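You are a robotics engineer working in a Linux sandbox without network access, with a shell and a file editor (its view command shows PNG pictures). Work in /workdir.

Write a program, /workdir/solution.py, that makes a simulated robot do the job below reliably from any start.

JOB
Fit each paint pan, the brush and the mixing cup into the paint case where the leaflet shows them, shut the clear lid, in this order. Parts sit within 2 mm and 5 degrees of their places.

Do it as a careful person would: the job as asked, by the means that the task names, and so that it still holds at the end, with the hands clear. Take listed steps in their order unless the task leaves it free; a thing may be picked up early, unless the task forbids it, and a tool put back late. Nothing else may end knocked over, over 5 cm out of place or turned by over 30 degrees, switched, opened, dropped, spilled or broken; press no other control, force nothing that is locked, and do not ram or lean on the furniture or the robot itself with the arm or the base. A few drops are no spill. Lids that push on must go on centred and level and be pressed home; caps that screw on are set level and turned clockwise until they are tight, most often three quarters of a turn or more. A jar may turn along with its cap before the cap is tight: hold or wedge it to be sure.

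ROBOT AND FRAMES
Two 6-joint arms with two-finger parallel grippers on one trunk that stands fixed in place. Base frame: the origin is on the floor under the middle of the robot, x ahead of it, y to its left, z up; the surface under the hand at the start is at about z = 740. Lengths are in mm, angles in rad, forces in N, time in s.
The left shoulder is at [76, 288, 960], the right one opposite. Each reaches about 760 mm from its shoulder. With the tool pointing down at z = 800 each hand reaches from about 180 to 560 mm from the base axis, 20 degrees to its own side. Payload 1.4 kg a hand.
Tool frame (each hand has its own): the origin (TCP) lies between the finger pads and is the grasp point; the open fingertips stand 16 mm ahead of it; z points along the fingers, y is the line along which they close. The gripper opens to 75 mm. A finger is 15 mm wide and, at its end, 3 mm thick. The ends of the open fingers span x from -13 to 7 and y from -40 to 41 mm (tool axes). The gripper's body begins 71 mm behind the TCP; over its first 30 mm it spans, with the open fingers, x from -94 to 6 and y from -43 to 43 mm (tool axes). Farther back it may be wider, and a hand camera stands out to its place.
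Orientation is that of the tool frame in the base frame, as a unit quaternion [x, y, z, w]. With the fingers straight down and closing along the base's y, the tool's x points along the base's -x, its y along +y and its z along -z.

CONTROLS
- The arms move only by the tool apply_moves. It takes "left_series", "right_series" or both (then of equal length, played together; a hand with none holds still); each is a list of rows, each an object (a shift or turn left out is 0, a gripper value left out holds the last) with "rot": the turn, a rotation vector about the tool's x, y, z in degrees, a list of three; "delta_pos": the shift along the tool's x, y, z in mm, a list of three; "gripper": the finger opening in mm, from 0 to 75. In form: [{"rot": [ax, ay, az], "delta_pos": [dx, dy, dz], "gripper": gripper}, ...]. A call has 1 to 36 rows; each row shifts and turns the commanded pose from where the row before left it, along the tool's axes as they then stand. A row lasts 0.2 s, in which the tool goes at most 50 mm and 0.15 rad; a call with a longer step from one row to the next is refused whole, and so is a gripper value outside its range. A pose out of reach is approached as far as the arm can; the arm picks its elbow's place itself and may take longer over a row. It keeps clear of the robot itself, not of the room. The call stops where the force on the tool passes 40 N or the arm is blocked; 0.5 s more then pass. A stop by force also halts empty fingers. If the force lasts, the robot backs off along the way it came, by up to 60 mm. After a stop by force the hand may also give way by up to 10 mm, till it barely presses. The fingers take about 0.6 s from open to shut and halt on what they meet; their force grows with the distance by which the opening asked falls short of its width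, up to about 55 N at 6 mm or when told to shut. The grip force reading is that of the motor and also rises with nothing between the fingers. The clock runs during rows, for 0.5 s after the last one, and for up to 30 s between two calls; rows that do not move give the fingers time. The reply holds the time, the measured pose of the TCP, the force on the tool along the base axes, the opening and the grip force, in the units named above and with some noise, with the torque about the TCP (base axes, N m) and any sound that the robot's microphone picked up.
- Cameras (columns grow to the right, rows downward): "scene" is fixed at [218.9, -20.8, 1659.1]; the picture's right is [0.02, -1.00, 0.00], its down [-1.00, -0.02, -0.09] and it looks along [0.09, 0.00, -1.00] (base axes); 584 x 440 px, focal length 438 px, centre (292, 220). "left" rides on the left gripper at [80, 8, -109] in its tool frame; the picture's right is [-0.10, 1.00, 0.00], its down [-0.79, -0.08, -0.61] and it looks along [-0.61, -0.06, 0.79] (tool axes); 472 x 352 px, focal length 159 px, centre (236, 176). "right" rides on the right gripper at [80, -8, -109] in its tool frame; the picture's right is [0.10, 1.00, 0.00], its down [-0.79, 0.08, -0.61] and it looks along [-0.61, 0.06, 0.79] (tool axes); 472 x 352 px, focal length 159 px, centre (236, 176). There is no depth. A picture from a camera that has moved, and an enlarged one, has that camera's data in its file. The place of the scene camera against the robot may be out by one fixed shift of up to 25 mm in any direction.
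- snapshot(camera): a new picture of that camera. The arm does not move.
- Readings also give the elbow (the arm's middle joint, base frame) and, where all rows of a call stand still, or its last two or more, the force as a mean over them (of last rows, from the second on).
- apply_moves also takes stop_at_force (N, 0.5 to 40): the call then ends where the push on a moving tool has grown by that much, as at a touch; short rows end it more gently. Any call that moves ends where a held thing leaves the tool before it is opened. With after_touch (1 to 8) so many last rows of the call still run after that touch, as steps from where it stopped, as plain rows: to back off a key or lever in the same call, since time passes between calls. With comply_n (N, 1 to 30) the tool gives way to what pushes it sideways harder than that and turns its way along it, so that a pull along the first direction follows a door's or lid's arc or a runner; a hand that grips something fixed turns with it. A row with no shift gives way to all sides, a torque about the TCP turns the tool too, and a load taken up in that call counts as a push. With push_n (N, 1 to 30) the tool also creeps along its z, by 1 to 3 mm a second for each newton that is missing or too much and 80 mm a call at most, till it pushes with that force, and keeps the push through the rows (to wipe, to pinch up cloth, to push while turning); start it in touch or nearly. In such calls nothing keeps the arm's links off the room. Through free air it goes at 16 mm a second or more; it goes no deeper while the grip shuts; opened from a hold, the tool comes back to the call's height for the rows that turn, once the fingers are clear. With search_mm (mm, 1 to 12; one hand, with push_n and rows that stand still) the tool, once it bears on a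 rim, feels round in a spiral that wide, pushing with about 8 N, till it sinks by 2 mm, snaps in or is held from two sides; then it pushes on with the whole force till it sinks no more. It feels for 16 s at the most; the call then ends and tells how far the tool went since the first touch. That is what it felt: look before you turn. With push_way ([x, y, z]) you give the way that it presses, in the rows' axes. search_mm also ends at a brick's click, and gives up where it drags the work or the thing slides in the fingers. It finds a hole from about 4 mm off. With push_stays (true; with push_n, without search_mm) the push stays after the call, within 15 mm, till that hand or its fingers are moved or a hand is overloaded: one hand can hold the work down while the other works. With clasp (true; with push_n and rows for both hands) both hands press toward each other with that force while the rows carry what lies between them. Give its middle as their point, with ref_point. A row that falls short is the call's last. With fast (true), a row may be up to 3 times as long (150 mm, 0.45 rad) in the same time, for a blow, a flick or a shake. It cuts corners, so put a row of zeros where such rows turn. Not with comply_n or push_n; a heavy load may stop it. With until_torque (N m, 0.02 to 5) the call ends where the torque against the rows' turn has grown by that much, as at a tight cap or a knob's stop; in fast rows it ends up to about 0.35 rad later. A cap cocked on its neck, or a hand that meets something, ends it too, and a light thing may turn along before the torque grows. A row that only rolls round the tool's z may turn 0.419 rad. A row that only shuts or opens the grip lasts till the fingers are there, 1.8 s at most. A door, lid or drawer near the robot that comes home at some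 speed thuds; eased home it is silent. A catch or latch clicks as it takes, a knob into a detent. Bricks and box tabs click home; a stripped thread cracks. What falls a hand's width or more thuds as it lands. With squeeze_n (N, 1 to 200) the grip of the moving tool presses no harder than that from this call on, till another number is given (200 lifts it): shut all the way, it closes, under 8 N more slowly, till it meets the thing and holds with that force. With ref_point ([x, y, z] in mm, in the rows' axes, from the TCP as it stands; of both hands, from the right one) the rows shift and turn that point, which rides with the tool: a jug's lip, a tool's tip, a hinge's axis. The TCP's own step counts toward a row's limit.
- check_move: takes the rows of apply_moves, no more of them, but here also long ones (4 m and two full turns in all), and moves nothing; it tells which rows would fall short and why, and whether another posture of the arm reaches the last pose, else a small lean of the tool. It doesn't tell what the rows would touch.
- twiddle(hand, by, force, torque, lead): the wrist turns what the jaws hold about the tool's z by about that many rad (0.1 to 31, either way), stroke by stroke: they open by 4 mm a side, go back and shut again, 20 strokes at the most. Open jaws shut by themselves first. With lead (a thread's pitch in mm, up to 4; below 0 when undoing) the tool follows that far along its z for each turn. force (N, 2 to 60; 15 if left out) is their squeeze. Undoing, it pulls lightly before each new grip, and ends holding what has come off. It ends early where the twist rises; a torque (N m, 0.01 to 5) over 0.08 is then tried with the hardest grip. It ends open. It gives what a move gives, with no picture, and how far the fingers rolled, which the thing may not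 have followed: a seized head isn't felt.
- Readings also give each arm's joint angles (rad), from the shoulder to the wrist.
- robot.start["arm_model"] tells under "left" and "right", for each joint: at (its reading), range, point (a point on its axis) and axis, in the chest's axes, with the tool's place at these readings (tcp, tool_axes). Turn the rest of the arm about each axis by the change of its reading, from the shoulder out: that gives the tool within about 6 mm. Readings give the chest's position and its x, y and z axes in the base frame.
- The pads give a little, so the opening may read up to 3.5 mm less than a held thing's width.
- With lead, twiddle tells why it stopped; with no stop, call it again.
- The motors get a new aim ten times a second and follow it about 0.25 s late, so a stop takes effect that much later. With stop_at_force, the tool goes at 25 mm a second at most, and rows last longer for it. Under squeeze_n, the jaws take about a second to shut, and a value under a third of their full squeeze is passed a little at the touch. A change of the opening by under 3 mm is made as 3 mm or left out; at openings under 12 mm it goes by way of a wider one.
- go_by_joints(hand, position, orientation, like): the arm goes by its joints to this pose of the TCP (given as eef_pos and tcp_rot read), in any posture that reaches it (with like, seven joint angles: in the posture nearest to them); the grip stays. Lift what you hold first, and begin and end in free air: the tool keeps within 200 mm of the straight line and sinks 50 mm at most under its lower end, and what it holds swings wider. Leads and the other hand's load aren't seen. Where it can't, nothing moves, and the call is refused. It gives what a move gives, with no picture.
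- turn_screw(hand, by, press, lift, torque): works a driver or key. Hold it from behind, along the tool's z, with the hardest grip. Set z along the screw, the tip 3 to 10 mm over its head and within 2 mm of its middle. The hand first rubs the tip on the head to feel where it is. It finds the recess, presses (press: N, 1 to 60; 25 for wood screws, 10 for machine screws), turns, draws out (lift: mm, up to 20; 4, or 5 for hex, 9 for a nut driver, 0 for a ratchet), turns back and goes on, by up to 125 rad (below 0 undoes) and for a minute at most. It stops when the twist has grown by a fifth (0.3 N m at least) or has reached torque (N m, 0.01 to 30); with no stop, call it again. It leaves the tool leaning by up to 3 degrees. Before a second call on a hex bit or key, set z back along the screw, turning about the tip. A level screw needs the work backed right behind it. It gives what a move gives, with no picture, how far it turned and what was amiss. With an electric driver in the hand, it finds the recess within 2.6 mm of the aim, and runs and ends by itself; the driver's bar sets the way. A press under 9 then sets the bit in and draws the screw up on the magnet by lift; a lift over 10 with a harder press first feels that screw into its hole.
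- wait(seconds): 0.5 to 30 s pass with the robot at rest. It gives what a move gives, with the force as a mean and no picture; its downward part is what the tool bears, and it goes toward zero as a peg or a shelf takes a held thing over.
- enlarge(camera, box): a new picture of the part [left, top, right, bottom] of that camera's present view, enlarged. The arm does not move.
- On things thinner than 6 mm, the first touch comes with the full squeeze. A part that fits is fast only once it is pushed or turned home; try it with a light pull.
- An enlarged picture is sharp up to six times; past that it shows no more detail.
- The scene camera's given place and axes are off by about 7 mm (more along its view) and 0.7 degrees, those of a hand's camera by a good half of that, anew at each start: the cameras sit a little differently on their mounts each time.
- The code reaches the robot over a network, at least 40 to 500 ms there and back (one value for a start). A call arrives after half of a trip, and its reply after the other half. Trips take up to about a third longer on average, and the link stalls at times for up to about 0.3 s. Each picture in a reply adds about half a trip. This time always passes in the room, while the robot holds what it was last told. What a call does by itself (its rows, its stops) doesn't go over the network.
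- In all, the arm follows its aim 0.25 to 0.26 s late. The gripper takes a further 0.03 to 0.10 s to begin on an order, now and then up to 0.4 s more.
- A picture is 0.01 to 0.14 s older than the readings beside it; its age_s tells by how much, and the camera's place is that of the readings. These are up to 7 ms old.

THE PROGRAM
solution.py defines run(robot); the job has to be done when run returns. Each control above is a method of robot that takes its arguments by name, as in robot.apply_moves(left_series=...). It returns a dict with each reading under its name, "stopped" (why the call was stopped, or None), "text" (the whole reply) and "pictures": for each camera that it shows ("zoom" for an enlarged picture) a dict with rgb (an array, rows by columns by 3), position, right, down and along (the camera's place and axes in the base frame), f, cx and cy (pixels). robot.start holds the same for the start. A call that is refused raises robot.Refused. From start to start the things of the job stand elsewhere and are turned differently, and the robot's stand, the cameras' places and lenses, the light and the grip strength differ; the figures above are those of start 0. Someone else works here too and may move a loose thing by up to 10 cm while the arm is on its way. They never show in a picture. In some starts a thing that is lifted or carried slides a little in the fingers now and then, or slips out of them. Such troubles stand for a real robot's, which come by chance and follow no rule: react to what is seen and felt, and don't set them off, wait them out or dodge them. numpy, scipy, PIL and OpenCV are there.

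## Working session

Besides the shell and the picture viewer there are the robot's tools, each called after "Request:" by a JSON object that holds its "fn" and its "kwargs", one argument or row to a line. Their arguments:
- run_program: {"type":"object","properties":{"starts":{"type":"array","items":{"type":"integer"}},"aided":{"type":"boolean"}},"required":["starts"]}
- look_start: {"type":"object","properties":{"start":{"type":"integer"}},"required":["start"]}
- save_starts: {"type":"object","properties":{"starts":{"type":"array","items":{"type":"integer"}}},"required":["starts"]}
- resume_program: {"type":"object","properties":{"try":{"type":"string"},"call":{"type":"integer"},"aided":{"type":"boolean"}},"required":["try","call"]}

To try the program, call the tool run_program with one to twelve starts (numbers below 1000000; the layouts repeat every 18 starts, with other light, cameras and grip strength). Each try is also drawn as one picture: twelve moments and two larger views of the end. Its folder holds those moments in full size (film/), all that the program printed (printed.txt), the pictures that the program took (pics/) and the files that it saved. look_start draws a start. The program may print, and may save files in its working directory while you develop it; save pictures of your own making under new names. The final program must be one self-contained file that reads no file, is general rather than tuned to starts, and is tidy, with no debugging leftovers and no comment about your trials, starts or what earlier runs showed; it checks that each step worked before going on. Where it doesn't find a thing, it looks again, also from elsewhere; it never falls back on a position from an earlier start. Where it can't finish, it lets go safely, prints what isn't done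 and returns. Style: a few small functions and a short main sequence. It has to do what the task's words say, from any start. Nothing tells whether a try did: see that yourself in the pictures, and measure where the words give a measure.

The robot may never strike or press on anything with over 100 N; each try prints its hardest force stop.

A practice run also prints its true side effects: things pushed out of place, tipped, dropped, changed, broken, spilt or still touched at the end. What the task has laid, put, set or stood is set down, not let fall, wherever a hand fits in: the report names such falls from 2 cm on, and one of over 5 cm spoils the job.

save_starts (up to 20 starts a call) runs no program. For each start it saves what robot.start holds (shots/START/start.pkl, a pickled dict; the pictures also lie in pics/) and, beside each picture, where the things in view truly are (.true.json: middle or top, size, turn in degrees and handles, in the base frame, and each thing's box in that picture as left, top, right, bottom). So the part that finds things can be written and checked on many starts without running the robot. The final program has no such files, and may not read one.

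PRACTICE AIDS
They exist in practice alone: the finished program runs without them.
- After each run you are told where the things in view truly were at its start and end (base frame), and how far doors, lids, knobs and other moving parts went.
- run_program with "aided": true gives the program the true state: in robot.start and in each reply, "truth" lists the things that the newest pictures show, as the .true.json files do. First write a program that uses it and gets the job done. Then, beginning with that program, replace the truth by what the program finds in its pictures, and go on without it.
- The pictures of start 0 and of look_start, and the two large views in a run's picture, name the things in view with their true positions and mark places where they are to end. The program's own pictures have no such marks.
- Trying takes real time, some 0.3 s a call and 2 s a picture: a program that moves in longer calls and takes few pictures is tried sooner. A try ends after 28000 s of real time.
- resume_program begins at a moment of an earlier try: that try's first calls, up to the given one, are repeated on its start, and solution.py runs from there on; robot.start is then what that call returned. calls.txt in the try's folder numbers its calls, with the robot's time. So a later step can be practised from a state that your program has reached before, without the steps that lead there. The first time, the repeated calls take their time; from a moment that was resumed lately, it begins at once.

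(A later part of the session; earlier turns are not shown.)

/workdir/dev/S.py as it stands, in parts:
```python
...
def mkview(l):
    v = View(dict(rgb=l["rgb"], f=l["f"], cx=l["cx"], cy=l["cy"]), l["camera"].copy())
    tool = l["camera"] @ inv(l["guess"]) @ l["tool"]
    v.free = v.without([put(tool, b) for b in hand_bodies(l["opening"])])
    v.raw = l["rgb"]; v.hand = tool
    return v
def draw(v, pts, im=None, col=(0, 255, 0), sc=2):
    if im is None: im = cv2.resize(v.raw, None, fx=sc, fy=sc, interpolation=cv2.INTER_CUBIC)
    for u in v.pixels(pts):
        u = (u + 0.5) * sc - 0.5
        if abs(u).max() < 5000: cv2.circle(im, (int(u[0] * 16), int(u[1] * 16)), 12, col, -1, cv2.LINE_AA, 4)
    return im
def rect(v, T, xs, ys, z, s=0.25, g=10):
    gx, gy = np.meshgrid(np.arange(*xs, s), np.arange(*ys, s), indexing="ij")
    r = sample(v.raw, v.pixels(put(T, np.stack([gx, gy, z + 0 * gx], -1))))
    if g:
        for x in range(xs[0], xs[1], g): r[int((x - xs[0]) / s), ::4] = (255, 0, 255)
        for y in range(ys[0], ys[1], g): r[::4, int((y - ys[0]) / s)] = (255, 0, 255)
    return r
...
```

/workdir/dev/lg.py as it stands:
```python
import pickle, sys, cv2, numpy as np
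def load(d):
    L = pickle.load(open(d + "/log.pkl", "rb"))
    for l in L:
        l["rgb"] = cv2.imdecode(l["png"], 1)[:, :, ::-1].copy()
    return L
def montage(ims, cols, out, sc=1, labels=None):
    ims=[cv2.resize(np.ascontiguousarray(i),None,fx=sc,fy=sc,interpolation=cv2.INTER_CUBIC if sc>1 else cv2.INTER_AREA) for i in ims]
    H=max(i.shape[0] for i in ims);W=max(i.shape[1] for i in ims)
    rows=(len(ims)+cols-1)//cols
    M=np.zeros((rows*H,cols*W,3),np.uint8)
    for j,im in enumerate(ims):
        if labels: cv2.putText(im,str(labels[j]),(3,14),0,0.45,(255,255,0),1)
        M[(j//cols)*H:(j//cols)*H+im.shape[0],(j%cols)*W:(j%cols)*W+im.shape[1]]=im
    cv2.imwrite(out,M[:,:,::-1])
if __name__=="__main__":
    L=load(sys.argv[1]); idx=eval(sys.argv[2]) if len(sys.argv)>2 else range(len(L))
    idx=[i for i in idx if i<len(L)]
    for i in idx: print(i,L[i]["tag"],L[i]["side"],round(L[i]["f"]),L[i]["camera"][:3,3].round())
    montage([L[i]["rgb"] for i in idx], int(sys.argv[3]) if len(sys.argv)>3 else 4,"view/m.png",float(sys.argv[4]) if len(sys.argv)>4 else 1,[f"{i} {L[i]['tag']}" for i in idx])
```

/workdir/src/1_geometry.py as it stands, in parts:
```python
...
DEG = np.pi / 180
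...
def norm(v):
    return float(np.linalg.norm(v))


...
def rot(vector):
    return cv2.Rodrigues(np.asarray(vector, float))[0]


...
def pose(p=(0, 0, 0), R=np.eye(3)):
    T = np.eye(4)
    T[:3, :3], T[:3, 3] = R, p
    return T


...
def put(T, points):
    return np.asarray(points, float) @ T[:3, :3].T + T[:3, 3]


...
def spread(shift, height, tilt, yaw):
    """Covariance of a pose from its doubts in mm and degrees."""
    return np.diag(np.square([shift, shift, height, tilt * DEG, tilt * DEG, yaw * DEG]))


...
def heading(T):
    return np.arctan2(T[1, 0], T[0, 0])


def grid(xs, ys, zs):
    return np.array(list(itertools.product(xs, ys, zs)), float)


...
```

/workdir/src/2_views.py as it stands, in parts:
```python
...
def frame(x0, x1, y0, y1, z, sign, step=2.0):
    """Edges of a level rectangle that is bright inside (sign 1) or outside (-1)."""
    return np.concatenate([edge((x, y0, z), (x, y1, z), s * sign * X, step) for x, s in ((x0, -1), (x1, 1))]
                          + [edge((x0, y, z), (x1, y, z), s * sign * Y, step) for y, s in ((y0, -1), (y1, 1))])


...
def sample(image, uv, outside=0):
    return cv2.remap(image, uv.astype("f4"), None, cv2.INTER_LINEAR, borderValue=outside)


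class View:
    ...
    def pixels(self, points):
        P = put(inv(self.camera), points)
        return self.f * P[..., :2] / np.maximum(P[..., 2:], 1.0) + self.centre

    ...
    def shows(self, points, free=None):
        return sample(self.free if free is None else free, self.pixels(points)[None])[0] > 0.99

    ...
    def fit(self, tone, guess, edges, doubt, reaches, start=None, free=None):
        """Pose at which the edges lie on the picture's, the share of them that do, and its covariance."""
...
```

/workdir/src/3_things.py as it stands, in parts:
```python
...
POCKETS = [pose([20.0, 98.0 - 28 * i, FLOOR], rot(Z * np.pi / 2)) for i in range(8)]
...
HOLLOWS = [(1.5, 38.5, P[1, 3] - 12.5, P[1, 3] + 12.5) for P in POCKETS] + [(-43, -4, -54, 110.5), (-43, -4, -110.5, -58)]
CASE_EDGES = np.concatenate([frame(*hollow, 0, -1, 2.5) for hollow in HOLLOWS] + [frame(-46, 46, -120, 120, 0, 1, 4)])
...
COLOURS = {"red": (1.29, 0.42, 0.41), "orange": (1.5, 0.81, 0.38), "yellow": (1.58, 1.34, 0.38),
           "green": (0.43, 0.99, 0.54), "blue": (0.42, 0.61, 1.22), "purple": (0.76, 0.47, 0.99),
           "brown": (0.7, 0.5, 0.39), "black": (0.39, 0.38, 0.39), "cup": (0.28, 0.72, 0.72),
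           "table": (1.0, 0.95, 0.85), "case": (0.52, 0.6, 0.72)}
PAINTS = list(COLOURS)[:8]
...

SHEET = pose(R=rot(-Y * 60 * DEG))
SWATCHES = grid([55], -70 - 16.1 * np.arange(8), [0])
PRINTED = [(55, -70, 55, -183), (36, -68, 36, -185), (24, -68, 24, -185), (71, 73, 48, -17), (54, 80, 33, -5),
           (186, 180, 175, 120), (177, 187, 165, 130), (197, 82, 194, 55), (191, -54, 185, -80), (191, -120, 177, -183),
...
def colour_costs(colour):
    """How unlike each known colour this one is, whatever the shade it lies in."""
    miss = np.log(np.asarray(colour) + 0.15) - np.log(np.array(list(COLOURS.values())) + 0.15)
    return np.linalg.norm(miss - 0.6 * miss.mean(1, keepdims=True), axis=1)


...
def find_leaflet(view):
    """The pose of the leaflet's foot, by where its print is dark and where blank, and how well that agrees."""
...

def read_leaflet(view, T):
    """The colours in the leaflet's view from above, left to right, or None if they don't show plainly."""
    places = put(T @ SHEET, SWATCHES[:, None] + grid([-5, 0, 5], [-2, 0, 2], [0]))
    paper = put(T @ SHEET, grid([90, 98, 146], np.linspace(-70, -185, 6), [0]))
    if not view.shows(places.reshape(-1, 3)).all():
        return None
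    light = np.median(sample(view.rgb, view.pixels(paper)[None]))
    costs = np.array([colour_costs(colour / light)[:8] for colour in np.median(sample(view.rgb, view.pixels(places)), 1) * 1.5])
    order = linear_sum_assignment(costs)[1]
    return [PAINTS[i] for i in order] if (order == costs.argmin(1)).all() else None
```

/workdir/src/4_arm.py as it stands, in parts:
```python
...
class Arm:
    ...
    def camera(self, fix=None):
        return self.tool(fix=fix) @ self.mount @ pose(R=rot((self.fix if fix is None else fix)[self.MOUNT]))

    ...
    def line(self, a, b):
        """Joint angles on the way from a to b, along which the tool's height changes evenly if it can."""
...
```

View /workdir/view/m.png

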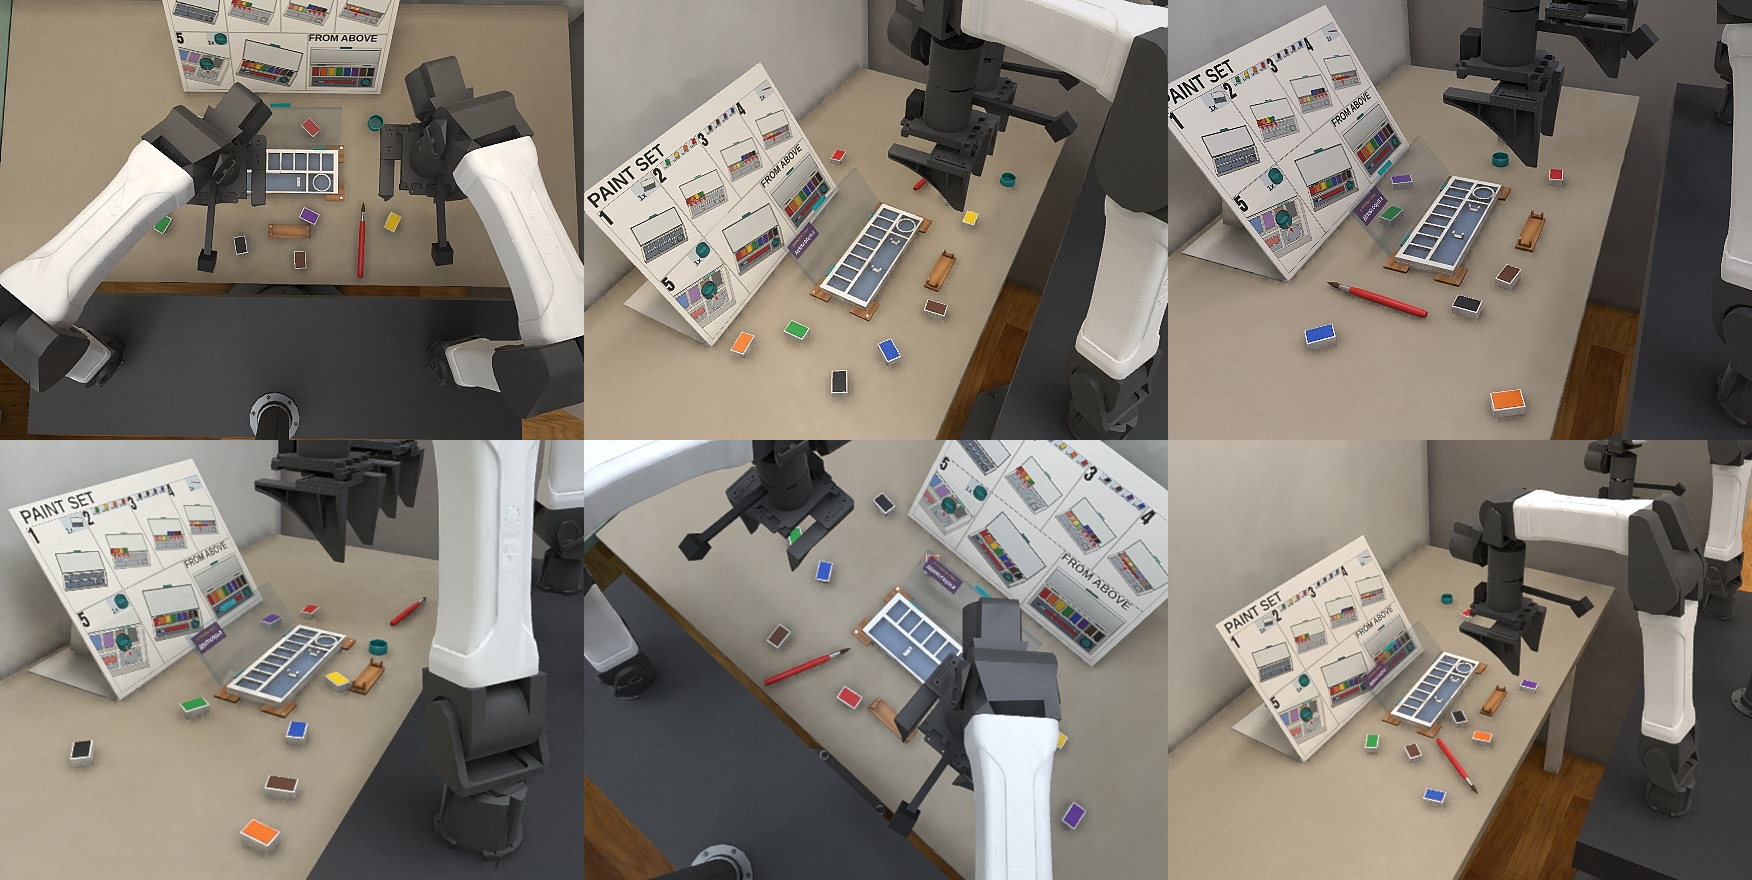

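```bash
cd /workdir && timeout 550 python dev/t_spot.py 2>&1 | cut -c1-170
```

```text
0 scene leaf 0.76 [12. 29. -5. -1. -2. -1.] ok 1.8 0.1 7 BAD ['black [28. -4.] -0', 'green [26. 15.] 0', 'yellow [23. 13.] -1', 'purple [ 13. -24.] -1', 'brown [28. -0.] 
0 left leaf 0.44 [  29. -185.    3.   -1.   -1.  -21.] None 1.6 0.1 7  [] miss []
0 right leaf 0.51 [-177.  162.   -4.    0.    1.    6.] None 1.6 0.1 7  [] miss ['orange']
1 scene leaf 0.88 [ 13. -15.  -3.  -0.   0.   1.] ok 1.6 0.1 10  [] miss []
1 left leaf 0.34 [ 32.  -3. -10.  -1.   0.  -3.] None 1.5 0.1 9  [] miss []
1 right leaf 0.52 [-233.   73.    1.   -2.    1.  -15.] None 1.8 0.1 8  [] miss ['orange', 'cup']
2 scene leaf 0.93 [ 3. -4.  4.  1.  1.  1.] ok 1.6 0.1 8  [] miss ['yellow', 'purple']
2 left leaf 0.49 [  94. -246.    8.    0.    1.   11.] None 1.5 0.1 8  [] miss ['yellow', 'cup']
2 right leaf 0.30 [   1. -172.   -6.   -1.    0.    9.] None 1.6 0.1 7  [] miss ['orange', 'yellow']
3 scene leaf 0.92 [153.  81. -18.] ok 1.5 0.1 8  [] miss ['purple', 'brush']
3 left leaf 0.41 [108.  45. -25.] None 1.5 0.1 6 BAD ['brush [39. -0.] 180'] miss ['cup']
3 right leaf 0.47 [-113.  163.   -5.] None 1.6 0.1 8  [] miss ['brush']
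4 scene leaf 0.93 [ 13. -15.  -1.   0.   1.  -1.] ok 1.6 0.1 7  [] miss ['red', 'yellow', 'purple']
4 left leaf 0.50 [-128. -124.    5.    1.    0.   -5.] None 1.3 0.1 7  [] miss ['yellow', 'cup']
4 right leaf 0.32 [  33. -161.    6.   -1.   -0.   28.] None 1.4 0.1 5 BAD ['purple [ 2. 10.] -1', 'red [-8. 14.] -2', 'brown [-6. -7.] 3', 'yellow [-12.  12.] -3', 'blue
5 scene leaf 0.92 [181. -10. -17.] ok 1.6 0.1 9  [] miss ['yellow']
5 left leaf 0.52 [ 255. -391.   -4.] None 1.6 0.1 5  [] miss ['yellow', 'green', 'cup']
5 right leaf 0.35 [ 168. -156.  -12.] None 1.5 0.1 8 BAD ['blue [-1.  1.] -6'] miss ['green']
6 scene leaf 0.90 [14. -9. -4.  0. -0. -1.] None 1.6 0.2 9  [] miss ['cup']
6 left leaf 0.49 [ 124. -393.    1.   -2.    1.   11.] None 1.5 0.1 8  [] miss []
6 right leaf 0.81 [35. 27. -5. -1. -1.  2.] None 1.7 0.0 3  [] miss ['yellow', 'cup']
7 scene leaf 0.83 [162.  85. -24.] ok 1.6 0.1 8  [] miss ['yellow', 'purple']
7 left leaf 0.47 [ 166. -299.  -21.] None 1.5 0.1 7  [] miss []
7 right leaf 0.73 [170. 116. -25.] None 1.4 0.0 2  [] miss []
8 scene leaf 0.53 [151. 230.  -0.   2.   0.  28.] None 1.4 0.1 7  [] miss ['green', 'purple', 'brown']
8 left leaf 0.49 [-1.  4.  7. -0. -2. -0.] None 1.5 0.1 7 BAD ['cup [ 361. -411.] -0'] miss []
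8 right leaf 0.49 [-181.   92.    4.   -1.   -1.    4.] None 1.6 0.1 7  [] miss []
9 scene leaf 0.85 [11. -3. -7. -1. -1. -2.] None 1.7 0.1 7  [] miss ['purple', 'black']
9 left leaf 0.52 [  23. -193.    5.    1.   -0.   30.] None 1.4 0.1 8  [] miss []
9 right leaf 0.52 [  5. 279.  -4.  -1.   0. -19.] None 1.7 0.1 8 BAD ['green [ 2. -5.] -2'] miss []
10 scene leaf 0.92 [  8. -10.   0.   0.   2.  -1.] None 1.8 0.1 9 BAD ['yellow [-0. -4.] 7'] miss ['purple']
10 left leaf 0.39 [-31. -66.   1.  -2.   1.  30.] None 1.6 0.1 10  [] miss []
10 right leaf 0.33 [  15. -163.   -7.    0.   -1.   16.] None 1.7 0.1 7  [] miss ['orange', 'brush', 'cup']
11 scene leaf 0.90 [ 19. -14.  -2.  -0.  -0.  -1.] None 1.9 0.1 10  [] miss []
11 left leaf 0.35 [-90. -72.   8.  -0.   1.  16.] None 1.6 0.1 8  [] miss []
11 right leaf 0.47 [-184.  263.    0.   -1.   -1.   17.] None 1.5 0.1 7  [] miss ['purple', 'cup']
12 scene leaf 0.89 [ 18. -17.  -7.  -0.   0.  -0.] None 1.8 0.1 10  [] miss []
12 left leaf 0.49 [ 142. -420.   -1.    1.    0.   13.] None 1.6 0.1 7  [] miss ['brown', 'cup']
12 right leaf 0.31 [  15. -155.   -5.    1.    1.    5.] None 1.5 0.1 9 BAD ['red [-3.  2.] -8'] miss []
13 scene leaf 0.88 [182.  -1. -27.] ok 1.6 0.1 6  [] miss ['yellow', 'green', 'cup']
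13 left leaf 0.46 [ 183. -187.  -25.] None 1.5 0.1 8  [] miss []
13 right leaf 0.35 [ 163. -156.   -8.] None 1.7 0.1 6  [] miss ['purple']
14 scene leaf 0.75 [ 9. -6. -9. -2. -0. -0.] None 1.6 0.1 5  [] miss ['orange', 'yellow', 'brown', 'black', 'cup']
14 left leaf 0.58 [ 17. -15.  -6.   0.  -1.   2.] ok 1.4 0.1 7  [] miss []
14 right leaf 0.50 [-153.  233.    1.   -1.   -1.   10.] None 1.4 0.1 7  [] miss ['cup']
15 scene leaf 0.82 [11. -0. -2. -1. -1. -1.] ok 1.4 0.1 8  [] miss ['red', 'green']
15 left leaf 0.45 [-109.  -95.   -4.    1.   -0.   -4.] None 1.6 0.1 8  [] miss []
15 right leaf 0.50 [ -3. 262.  -3.   0.   1. -28.] None 1.6 0.1 7  [] miss ['cup']
16 scene leaf 0.91 [178. -31. -14.] ok 1.4 0.1 9  [] miss ['red']
16 left leaf 0.49 [ 192. -330.  -20.] None 1.5 0.1 9  [] miss ['cup']
16 right leaf 0.36 [-52. -72. -16.] None 1.6 0.1 9  [] miss []
17 scene leaf 0.91 [115.  86. -16.] None 1.5 0.1 8  [] miss ['red', 'yellow']
17 left leaf 0.32 [124.  93. -24.] None 1.5 0.1 6  [] miss ['red', 'yellow']
17 right leaf 0.80 [132. 123. -21.] None 1.5 0.0 2  [] miss ['yellow', 'green', 'brown']
{0: {'orange'}, 1: set(), 2: {'yellow'}, 3: set(), 4: set(), 5: set(), 6: set(), 7: set(), 8: {'green'}, 9: set(), 10: set(), 11: set(), 12: set(), 13: {'orange'}, 14: se
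```

```bash
cd /workdir && head -40 runs/013_start0/printed.txt | grep -n -i "leaf\|False"; cat > dev/t_lf3.py <<'EOF'
exec(open("/workdir/dev/S.py").read())
ims=[]
L=load("runs/013_start0")
T=pose([169.5,0,-16])
for i in (2,3,4,5,8,9,10,11,16,17):
    l=L[i]; v=mkview(l)
    r=rect(v,T@SHEET,(-20,150),(-230,30),0,0.5,g=0)
    for p in SWATCHES: cv2.circle(r,(int((p[1]+230)*2),int((p[0]+20)*2)),2,(0,255,0),-1)
    cv2.line(r,(40,0),(40,400),(255,0,255)); cv2.line(r,(0,40),(600,40),(255,0,255))
    ims.append(r[::-1,::-1].copy()); print(i,l["tag"],l["camera"][:3,3])
montage(ims,3,"view/m.png",labels=list((2,3,4,5,8,9,10,11,16,17)))
EOF
python dev/t_lf3.py
```

```text
12:[113s #13]   cal right False [ 0.  0. -0.  0.  0.  0.]
13:[113s #13]   leaflet [209.06 -11.62 -18.19] 4 0.83
14:[140s #15]   cal left False [-0. -0. -0.  0.  0.  0.]
15:[140s #15]   leaflet [163.51  -1.64 -14.87] 4 0.86
17:[162s #17]   leaflet [180.14   2.4  -17.08] 0 0.85
25:[249s #33]   cal left False [ 0. -0.  0.  0.  0.  0.]
2 <module>/run/survey [-24.01  -6.03 271.57]
3 run/survey/look [-58.87  31.57 246.66]
4 run/survey/look [-68.81  52.74 171.26]
5 run/survey/look [ -6.28  68.83 178.02]
8 <module>/run/survey [-25.63  23.6  289.75]
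9 run/survey/look [-99.51 -18.04 223.96]
10 run/survey/look [  8.69 -76.16 182.71]
11 run/survey/look [  7.39  -1.65 162.21]
16 survey/study_leaflet/look [ -78.49 -107.66  326.35]
17 run/survey/study_leaflet [ -78.21 -107.79  326.22]
```

View /workdir/view/m.png

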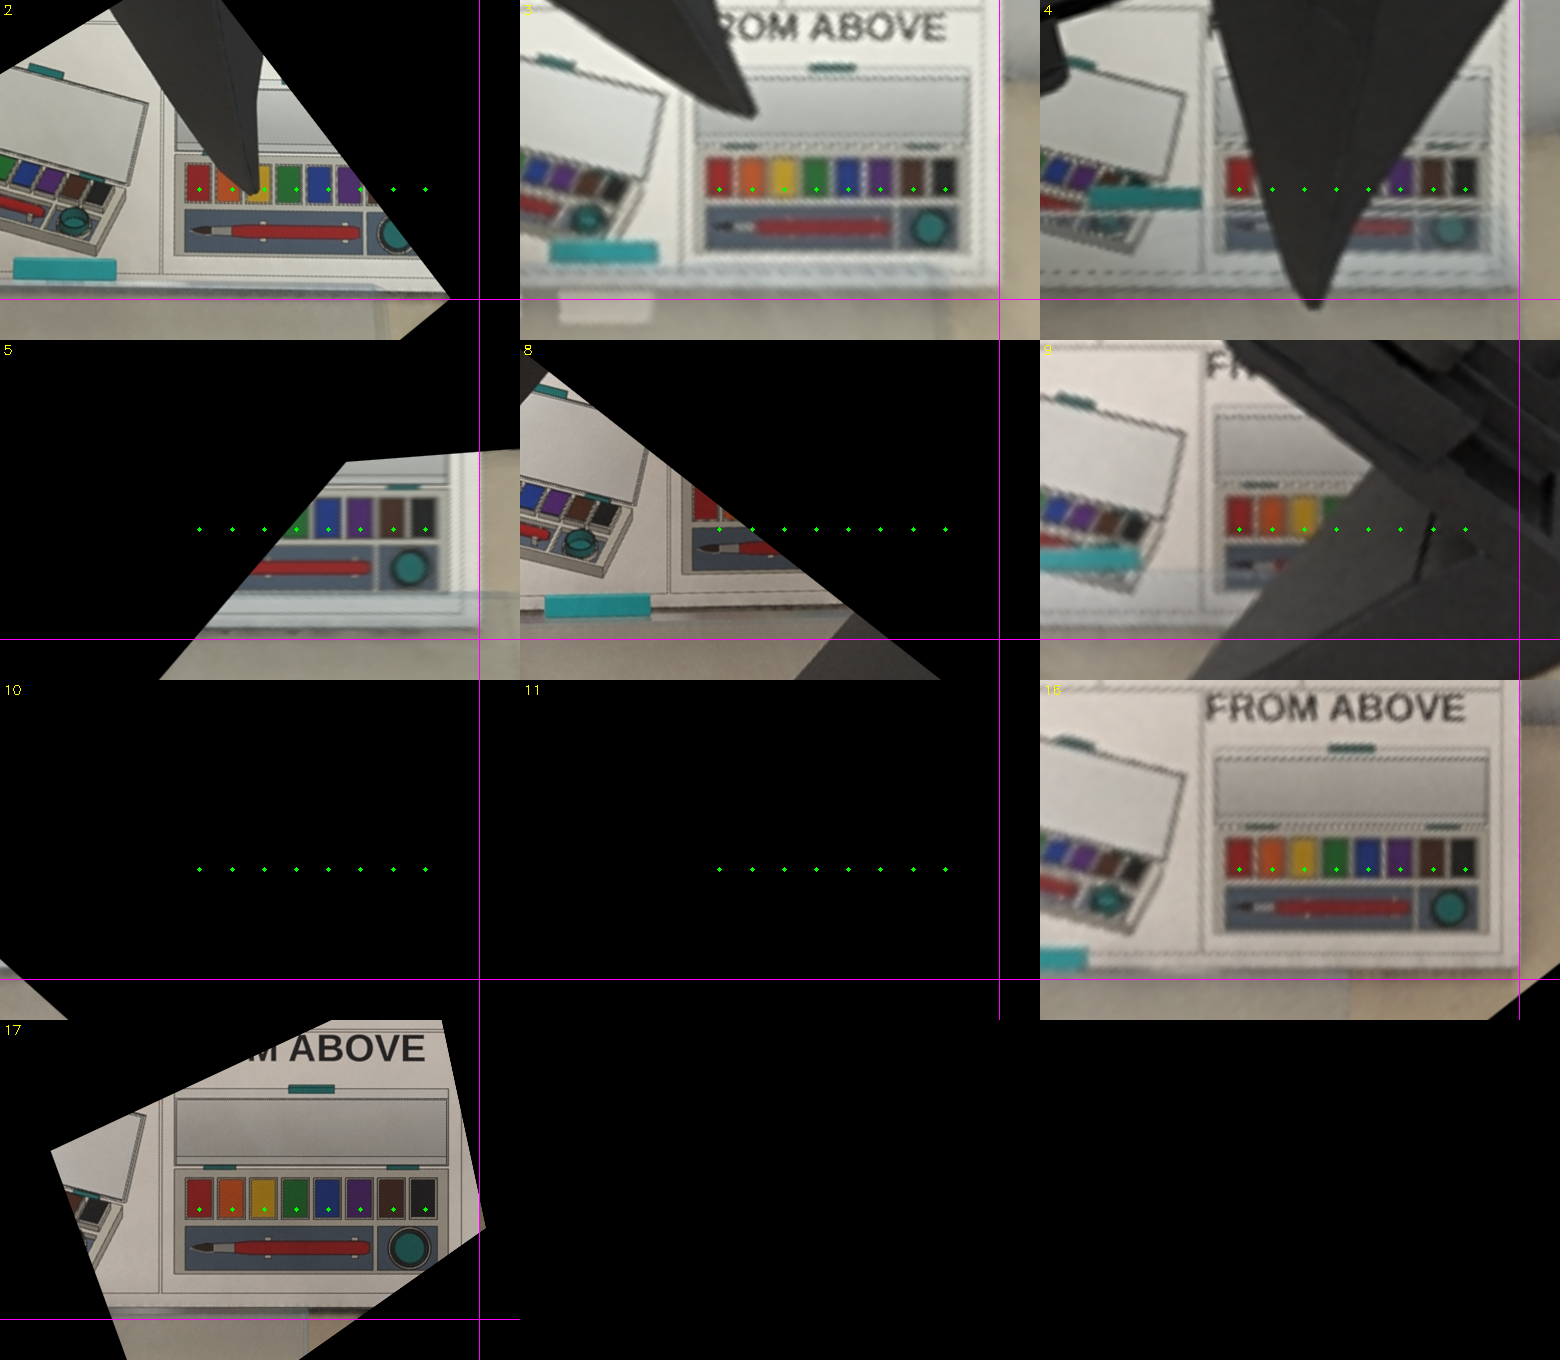

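```bash
cd /workdir && python - <<'EOF'
import re
s=open("src/3_things.py").read()
s=s.replace('''SHEET = pose(R=rot(-Y * 60 * DEG))
SWATCHES = grid([55], -70 - 16.1 * np.arange(8), [0])
''','''SHEET = pose(R=rot(-Y * 60 * DEG)) @ pose(5.5 * X)
DRAWING = SHEET @ pose([43.5, -126.4, 0], 0.575 * np.eye(3))
''')
i=s.index("def read_leaflet")
s=s[:i]+'''def read_leaflet(view, T):
    """The leaflet's pose by its drawing of the case from above, and the colours in that drawing's pockets if they show plainly."""
    edges = np.concatenate([frame(*hollow, 0, -1, 3) for hollow in HOLLOWS])
    edges = np.stack([put(DRAWING, edges[:, 0]), *(edges[:, 1:] @ SHEET[:3, :3].T).transpose(1, 0, 2)], 1)
    scale = view.f / norm(view.camera[:3, 3] - put(T, DRAWING[:3, 3]))
    starts = [T @ pose(shift) for shift in grid([-8, 0, 8], [-6, 0, 6], [0])]
    fits = (view.fit("white", T, lambda eye: edges, spread(10, 2, 0.5, 3), scale * np.array([5, 4, 3, 2, 1, 1]), start) for start in starts)
    T, share, _ = max(fits, key=lambda fit: fit[1])
    places = put(T @ DRAWING, np.array([P[:3, 3] * [1, 1, 0] for P in POCKETS])[:, None] + grid(range(-12, 13, 4), [-6, 0, 6], [0]))
    if share < 0.5 or not view.shows(places.reshape(-1, 3)).all():
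        return T, None
    paper = np.median(sample(view.rgb, view.pixels(put(T @ DRAWING, grid([-52, 75, 95], range(-110, 111, 20), [0])))[None])[0], 0)
    colours = 1.5 * np.percentile(sample(view.rgb, view.pixels(places)), 30, axis=1) / paper
    costs = np.array([colour_costs(colour * COLOURS["table"] / np.mean(COLOURS["table"]))[:8] for colour in colours])
    order = linear_sum_assignment(costs)[1]
    print(share, colours.round(2).tolist(), costs.argmin(1))
    return T, [PAINTS[i] for i in order] if (order == costs.argmin(1)).all() else None
'''
open("src/3_things.py","w").write(s)
EOF
cat > dev/t_lf2.py <<'EOF'
exec(open("/workdir/dev/S.py").read())
import time
ims=[]
for run in ("013_start17","013_start0"):
    L=load("runs/"+run)
    for i,l in enumerate(L):
        if l["tag"].endswith("study_leaflet"):
            v=mkview(l); T,sc=find_leaflet(mkview(L[i-1])); t=time.time()
            T2,order=read_leaflet(v,T)
            im=draw(v, put(T2@DRAWING,CASE_EDGES[:,0]), sc=1)
            ims.append(im); print(run,i,round(sc,2),T[:3,3],T2[:3,3],round(heading(T2)/DEG,1),order,round(time.time()-t,1))
montage(ims,3,"view/m.png")
EOF
python dev/t_lf2.py | sed 's/0000000[0-9]*//g; s/999999[0-9]*//g'
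```

```text
0.5864485981308412 [[1.600000023841858, 1.3200000524520874, 1.3600000143051147], [1.7100000381469727, 1.3899999856948853, 1.350000023841858], [1.7000000476837158, 1.5700000524520874, 1.3300000429153442], [1.00, 1.059999942779541, 1.0199999809265137], [0.5199999809265137, 0.6200000047683716, 1.0499999523162842], [0.6, 0.550000011920929, 0.8], [0.6600000262260437, 0.5600000023841858, 0.550000011920929], [0.5, 0.5199999809265137, 0.5400000214576721]] [6 6 6 6 4 5 6 7]
013_start17 13 0.88 [127.1   86.88 -18.22] [112.78  87.4  -16.55] -4.6 None 0.1
013_start17 15 0.87 [132.9   93.39 -21.73] [130.28  91.42 -16.9 ] -7.8 None 0.1
0.53 [[1.0800000429153442, 0.50, 0.5299999713897705], [1.25, 0.68, 0.5], [1.25, 1.0499999523162842, 0.49000000953674316], [0.47999998927116394, 0.8299999833106995, 0.5600000023841858], [0.47999998927116394, 0.6000000238418579, 1.0399999618530273], [0.6600000262260437, 0.5199999809265137, 0.8899999856948853], [0.62, 0.5199999809265137, 0.5199999809265137], [0.49000000953674316, 0.50, 0.5400000214576721]] [0 1 2 3 4 5 6 7]
013_start17 17 0.87 [128.02  86.47 -21.8 ] [114.69  86.33 -16.09] -4.2 ['red', 'orange', 'yellow', 'green', 'blue', 'purple', 'brown', 'black'] 0.1
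0.9610894941634242 [[1.0199999809265137, 0.5299999713897705, 0.5400000214576721], [1.25, 0.68, 0.5199999809265137], [1.25, 1.0299999713897705, 0.5], [0.50, 0.8299999833106995, 0.5600000023841858], [0.5299999713897705, 0.6100000143051147, 1.0299999713897705], [0.68, 0.5400000214576721, 0.87], [0.6600000262260437, 0.5400000214576721, 0.5199999809265137], [0.5, 0.5, 0.50]] [0 1 1 3 4 5 6 7]
013_start17 19 0.89 [111.17  96.59 -18.37] [110.57  92.14 -17.  ] -4.1 None 0.1
0.5233463035019456 [[1.1399999856948853, 0.5400000214576721, 0.5600000023841858], [1.2699999809265137, 0.6, 0.5299999713897705], [1.2699999809265137, 1.0499999523162842, 0.5], [0.50, 0.8399999737739563, 0.5899999737739563], [0.5, 0.5899999737739563, 1.0399999618530273], [0.6700000166893005, 0.5299999713897705, 0.87], [0.62, 0.5299999713897705, 0.5199999809265137], [0.5, 0.5, 0.5400000214576721]] [0 1 1 3 4 5 6 7]
013_start17 21 0.88 [134.31  83.08 -18.63] [120.54  86.37 -11.8 ] -5.0 None 0.1
0.9747081712062257 [[1.0299999713897705, 0.50, 0.5199999809265137], [1.2699999809265137, 0.6, 0.5199999809265137], [1.25, 1.059999942779541, 0.5], [0.56, 0.87, 0.62], [0.5600000023841858, 0.6499999761581421, 1.059999942779541], [0.6700000166893005, 0.5199999809265137, 0.8899999856948853], [0.62, 0.5199999809265137, 0.50], [0.46, 0.47999998927116394, 0.5]] [0 1 1 3 5 5 6 7]
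013_start17 23 0.88 [116.62  97.79 -17.33] [112.41  93.26 -17.28] -4.1 None 0.1
013_start0 13 0.83 [206.88 -11.36 -23.16] [225.78  -5.16 -26.1 ] 3.9 None 0.1
1.0 [[1.149999976158142, 0.33000001311302185, 0.33000001311302185], [1.409999966621399, 0.62, 0.3100000023841858], [1.4500000476837158, 1.12, 0.2800000011920929], [0.3400000035762787, 0.8399999737739563, 0.41999998688697815], [0.3400000035762787, 0.49000000953674316, 1.0399999618530273], [0.6399999856948853, 0.37, 0.8700000047683716], [0.6000000238418579, 0.41999998688697815, 0.36000001430511475], [0.36000001430511475, 0.36000001430511475, 0.3700000047683716]] [0 1 2 3 4 5 6 7]
013_start0 15 0.86 [161.1   -1.94 -19.81] [170.3    5.82 -18.25] 0.5 ['red', 'orange', 'yellow', 'green', 'blue', 'purple', 'brown', 'black'] 0.1
0.730844793713163 [[1.1799999475479126, 0.31, 0.33000001311302185], [1.409999966621399, 0.6200000047683716, 0.28], [1.409999966621399, 1.090000033378601, 0.25], [0.3100000023841858, 0.7900000214576721, 0.37], [0.3100000023841858, 0.46000000834465027, 0.9900000095367432], [0.5899999737739563, 0.3400000035762787, 0.81], [0.5600000023841858, 0.37, 0.33000001311302185], [0.31, 0.3100000023841858, 0.33000001311302185]] [0 1 2 3 4 5 6 7]
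013_start0 17 0.85 [187.29   5.08 -24.75] [170.23  -0.06 -17.73] 0.9 ['red', 'orange', 'yellow', 'green', 'blue', 'purple', 'brown', 'black'] 0.1
```

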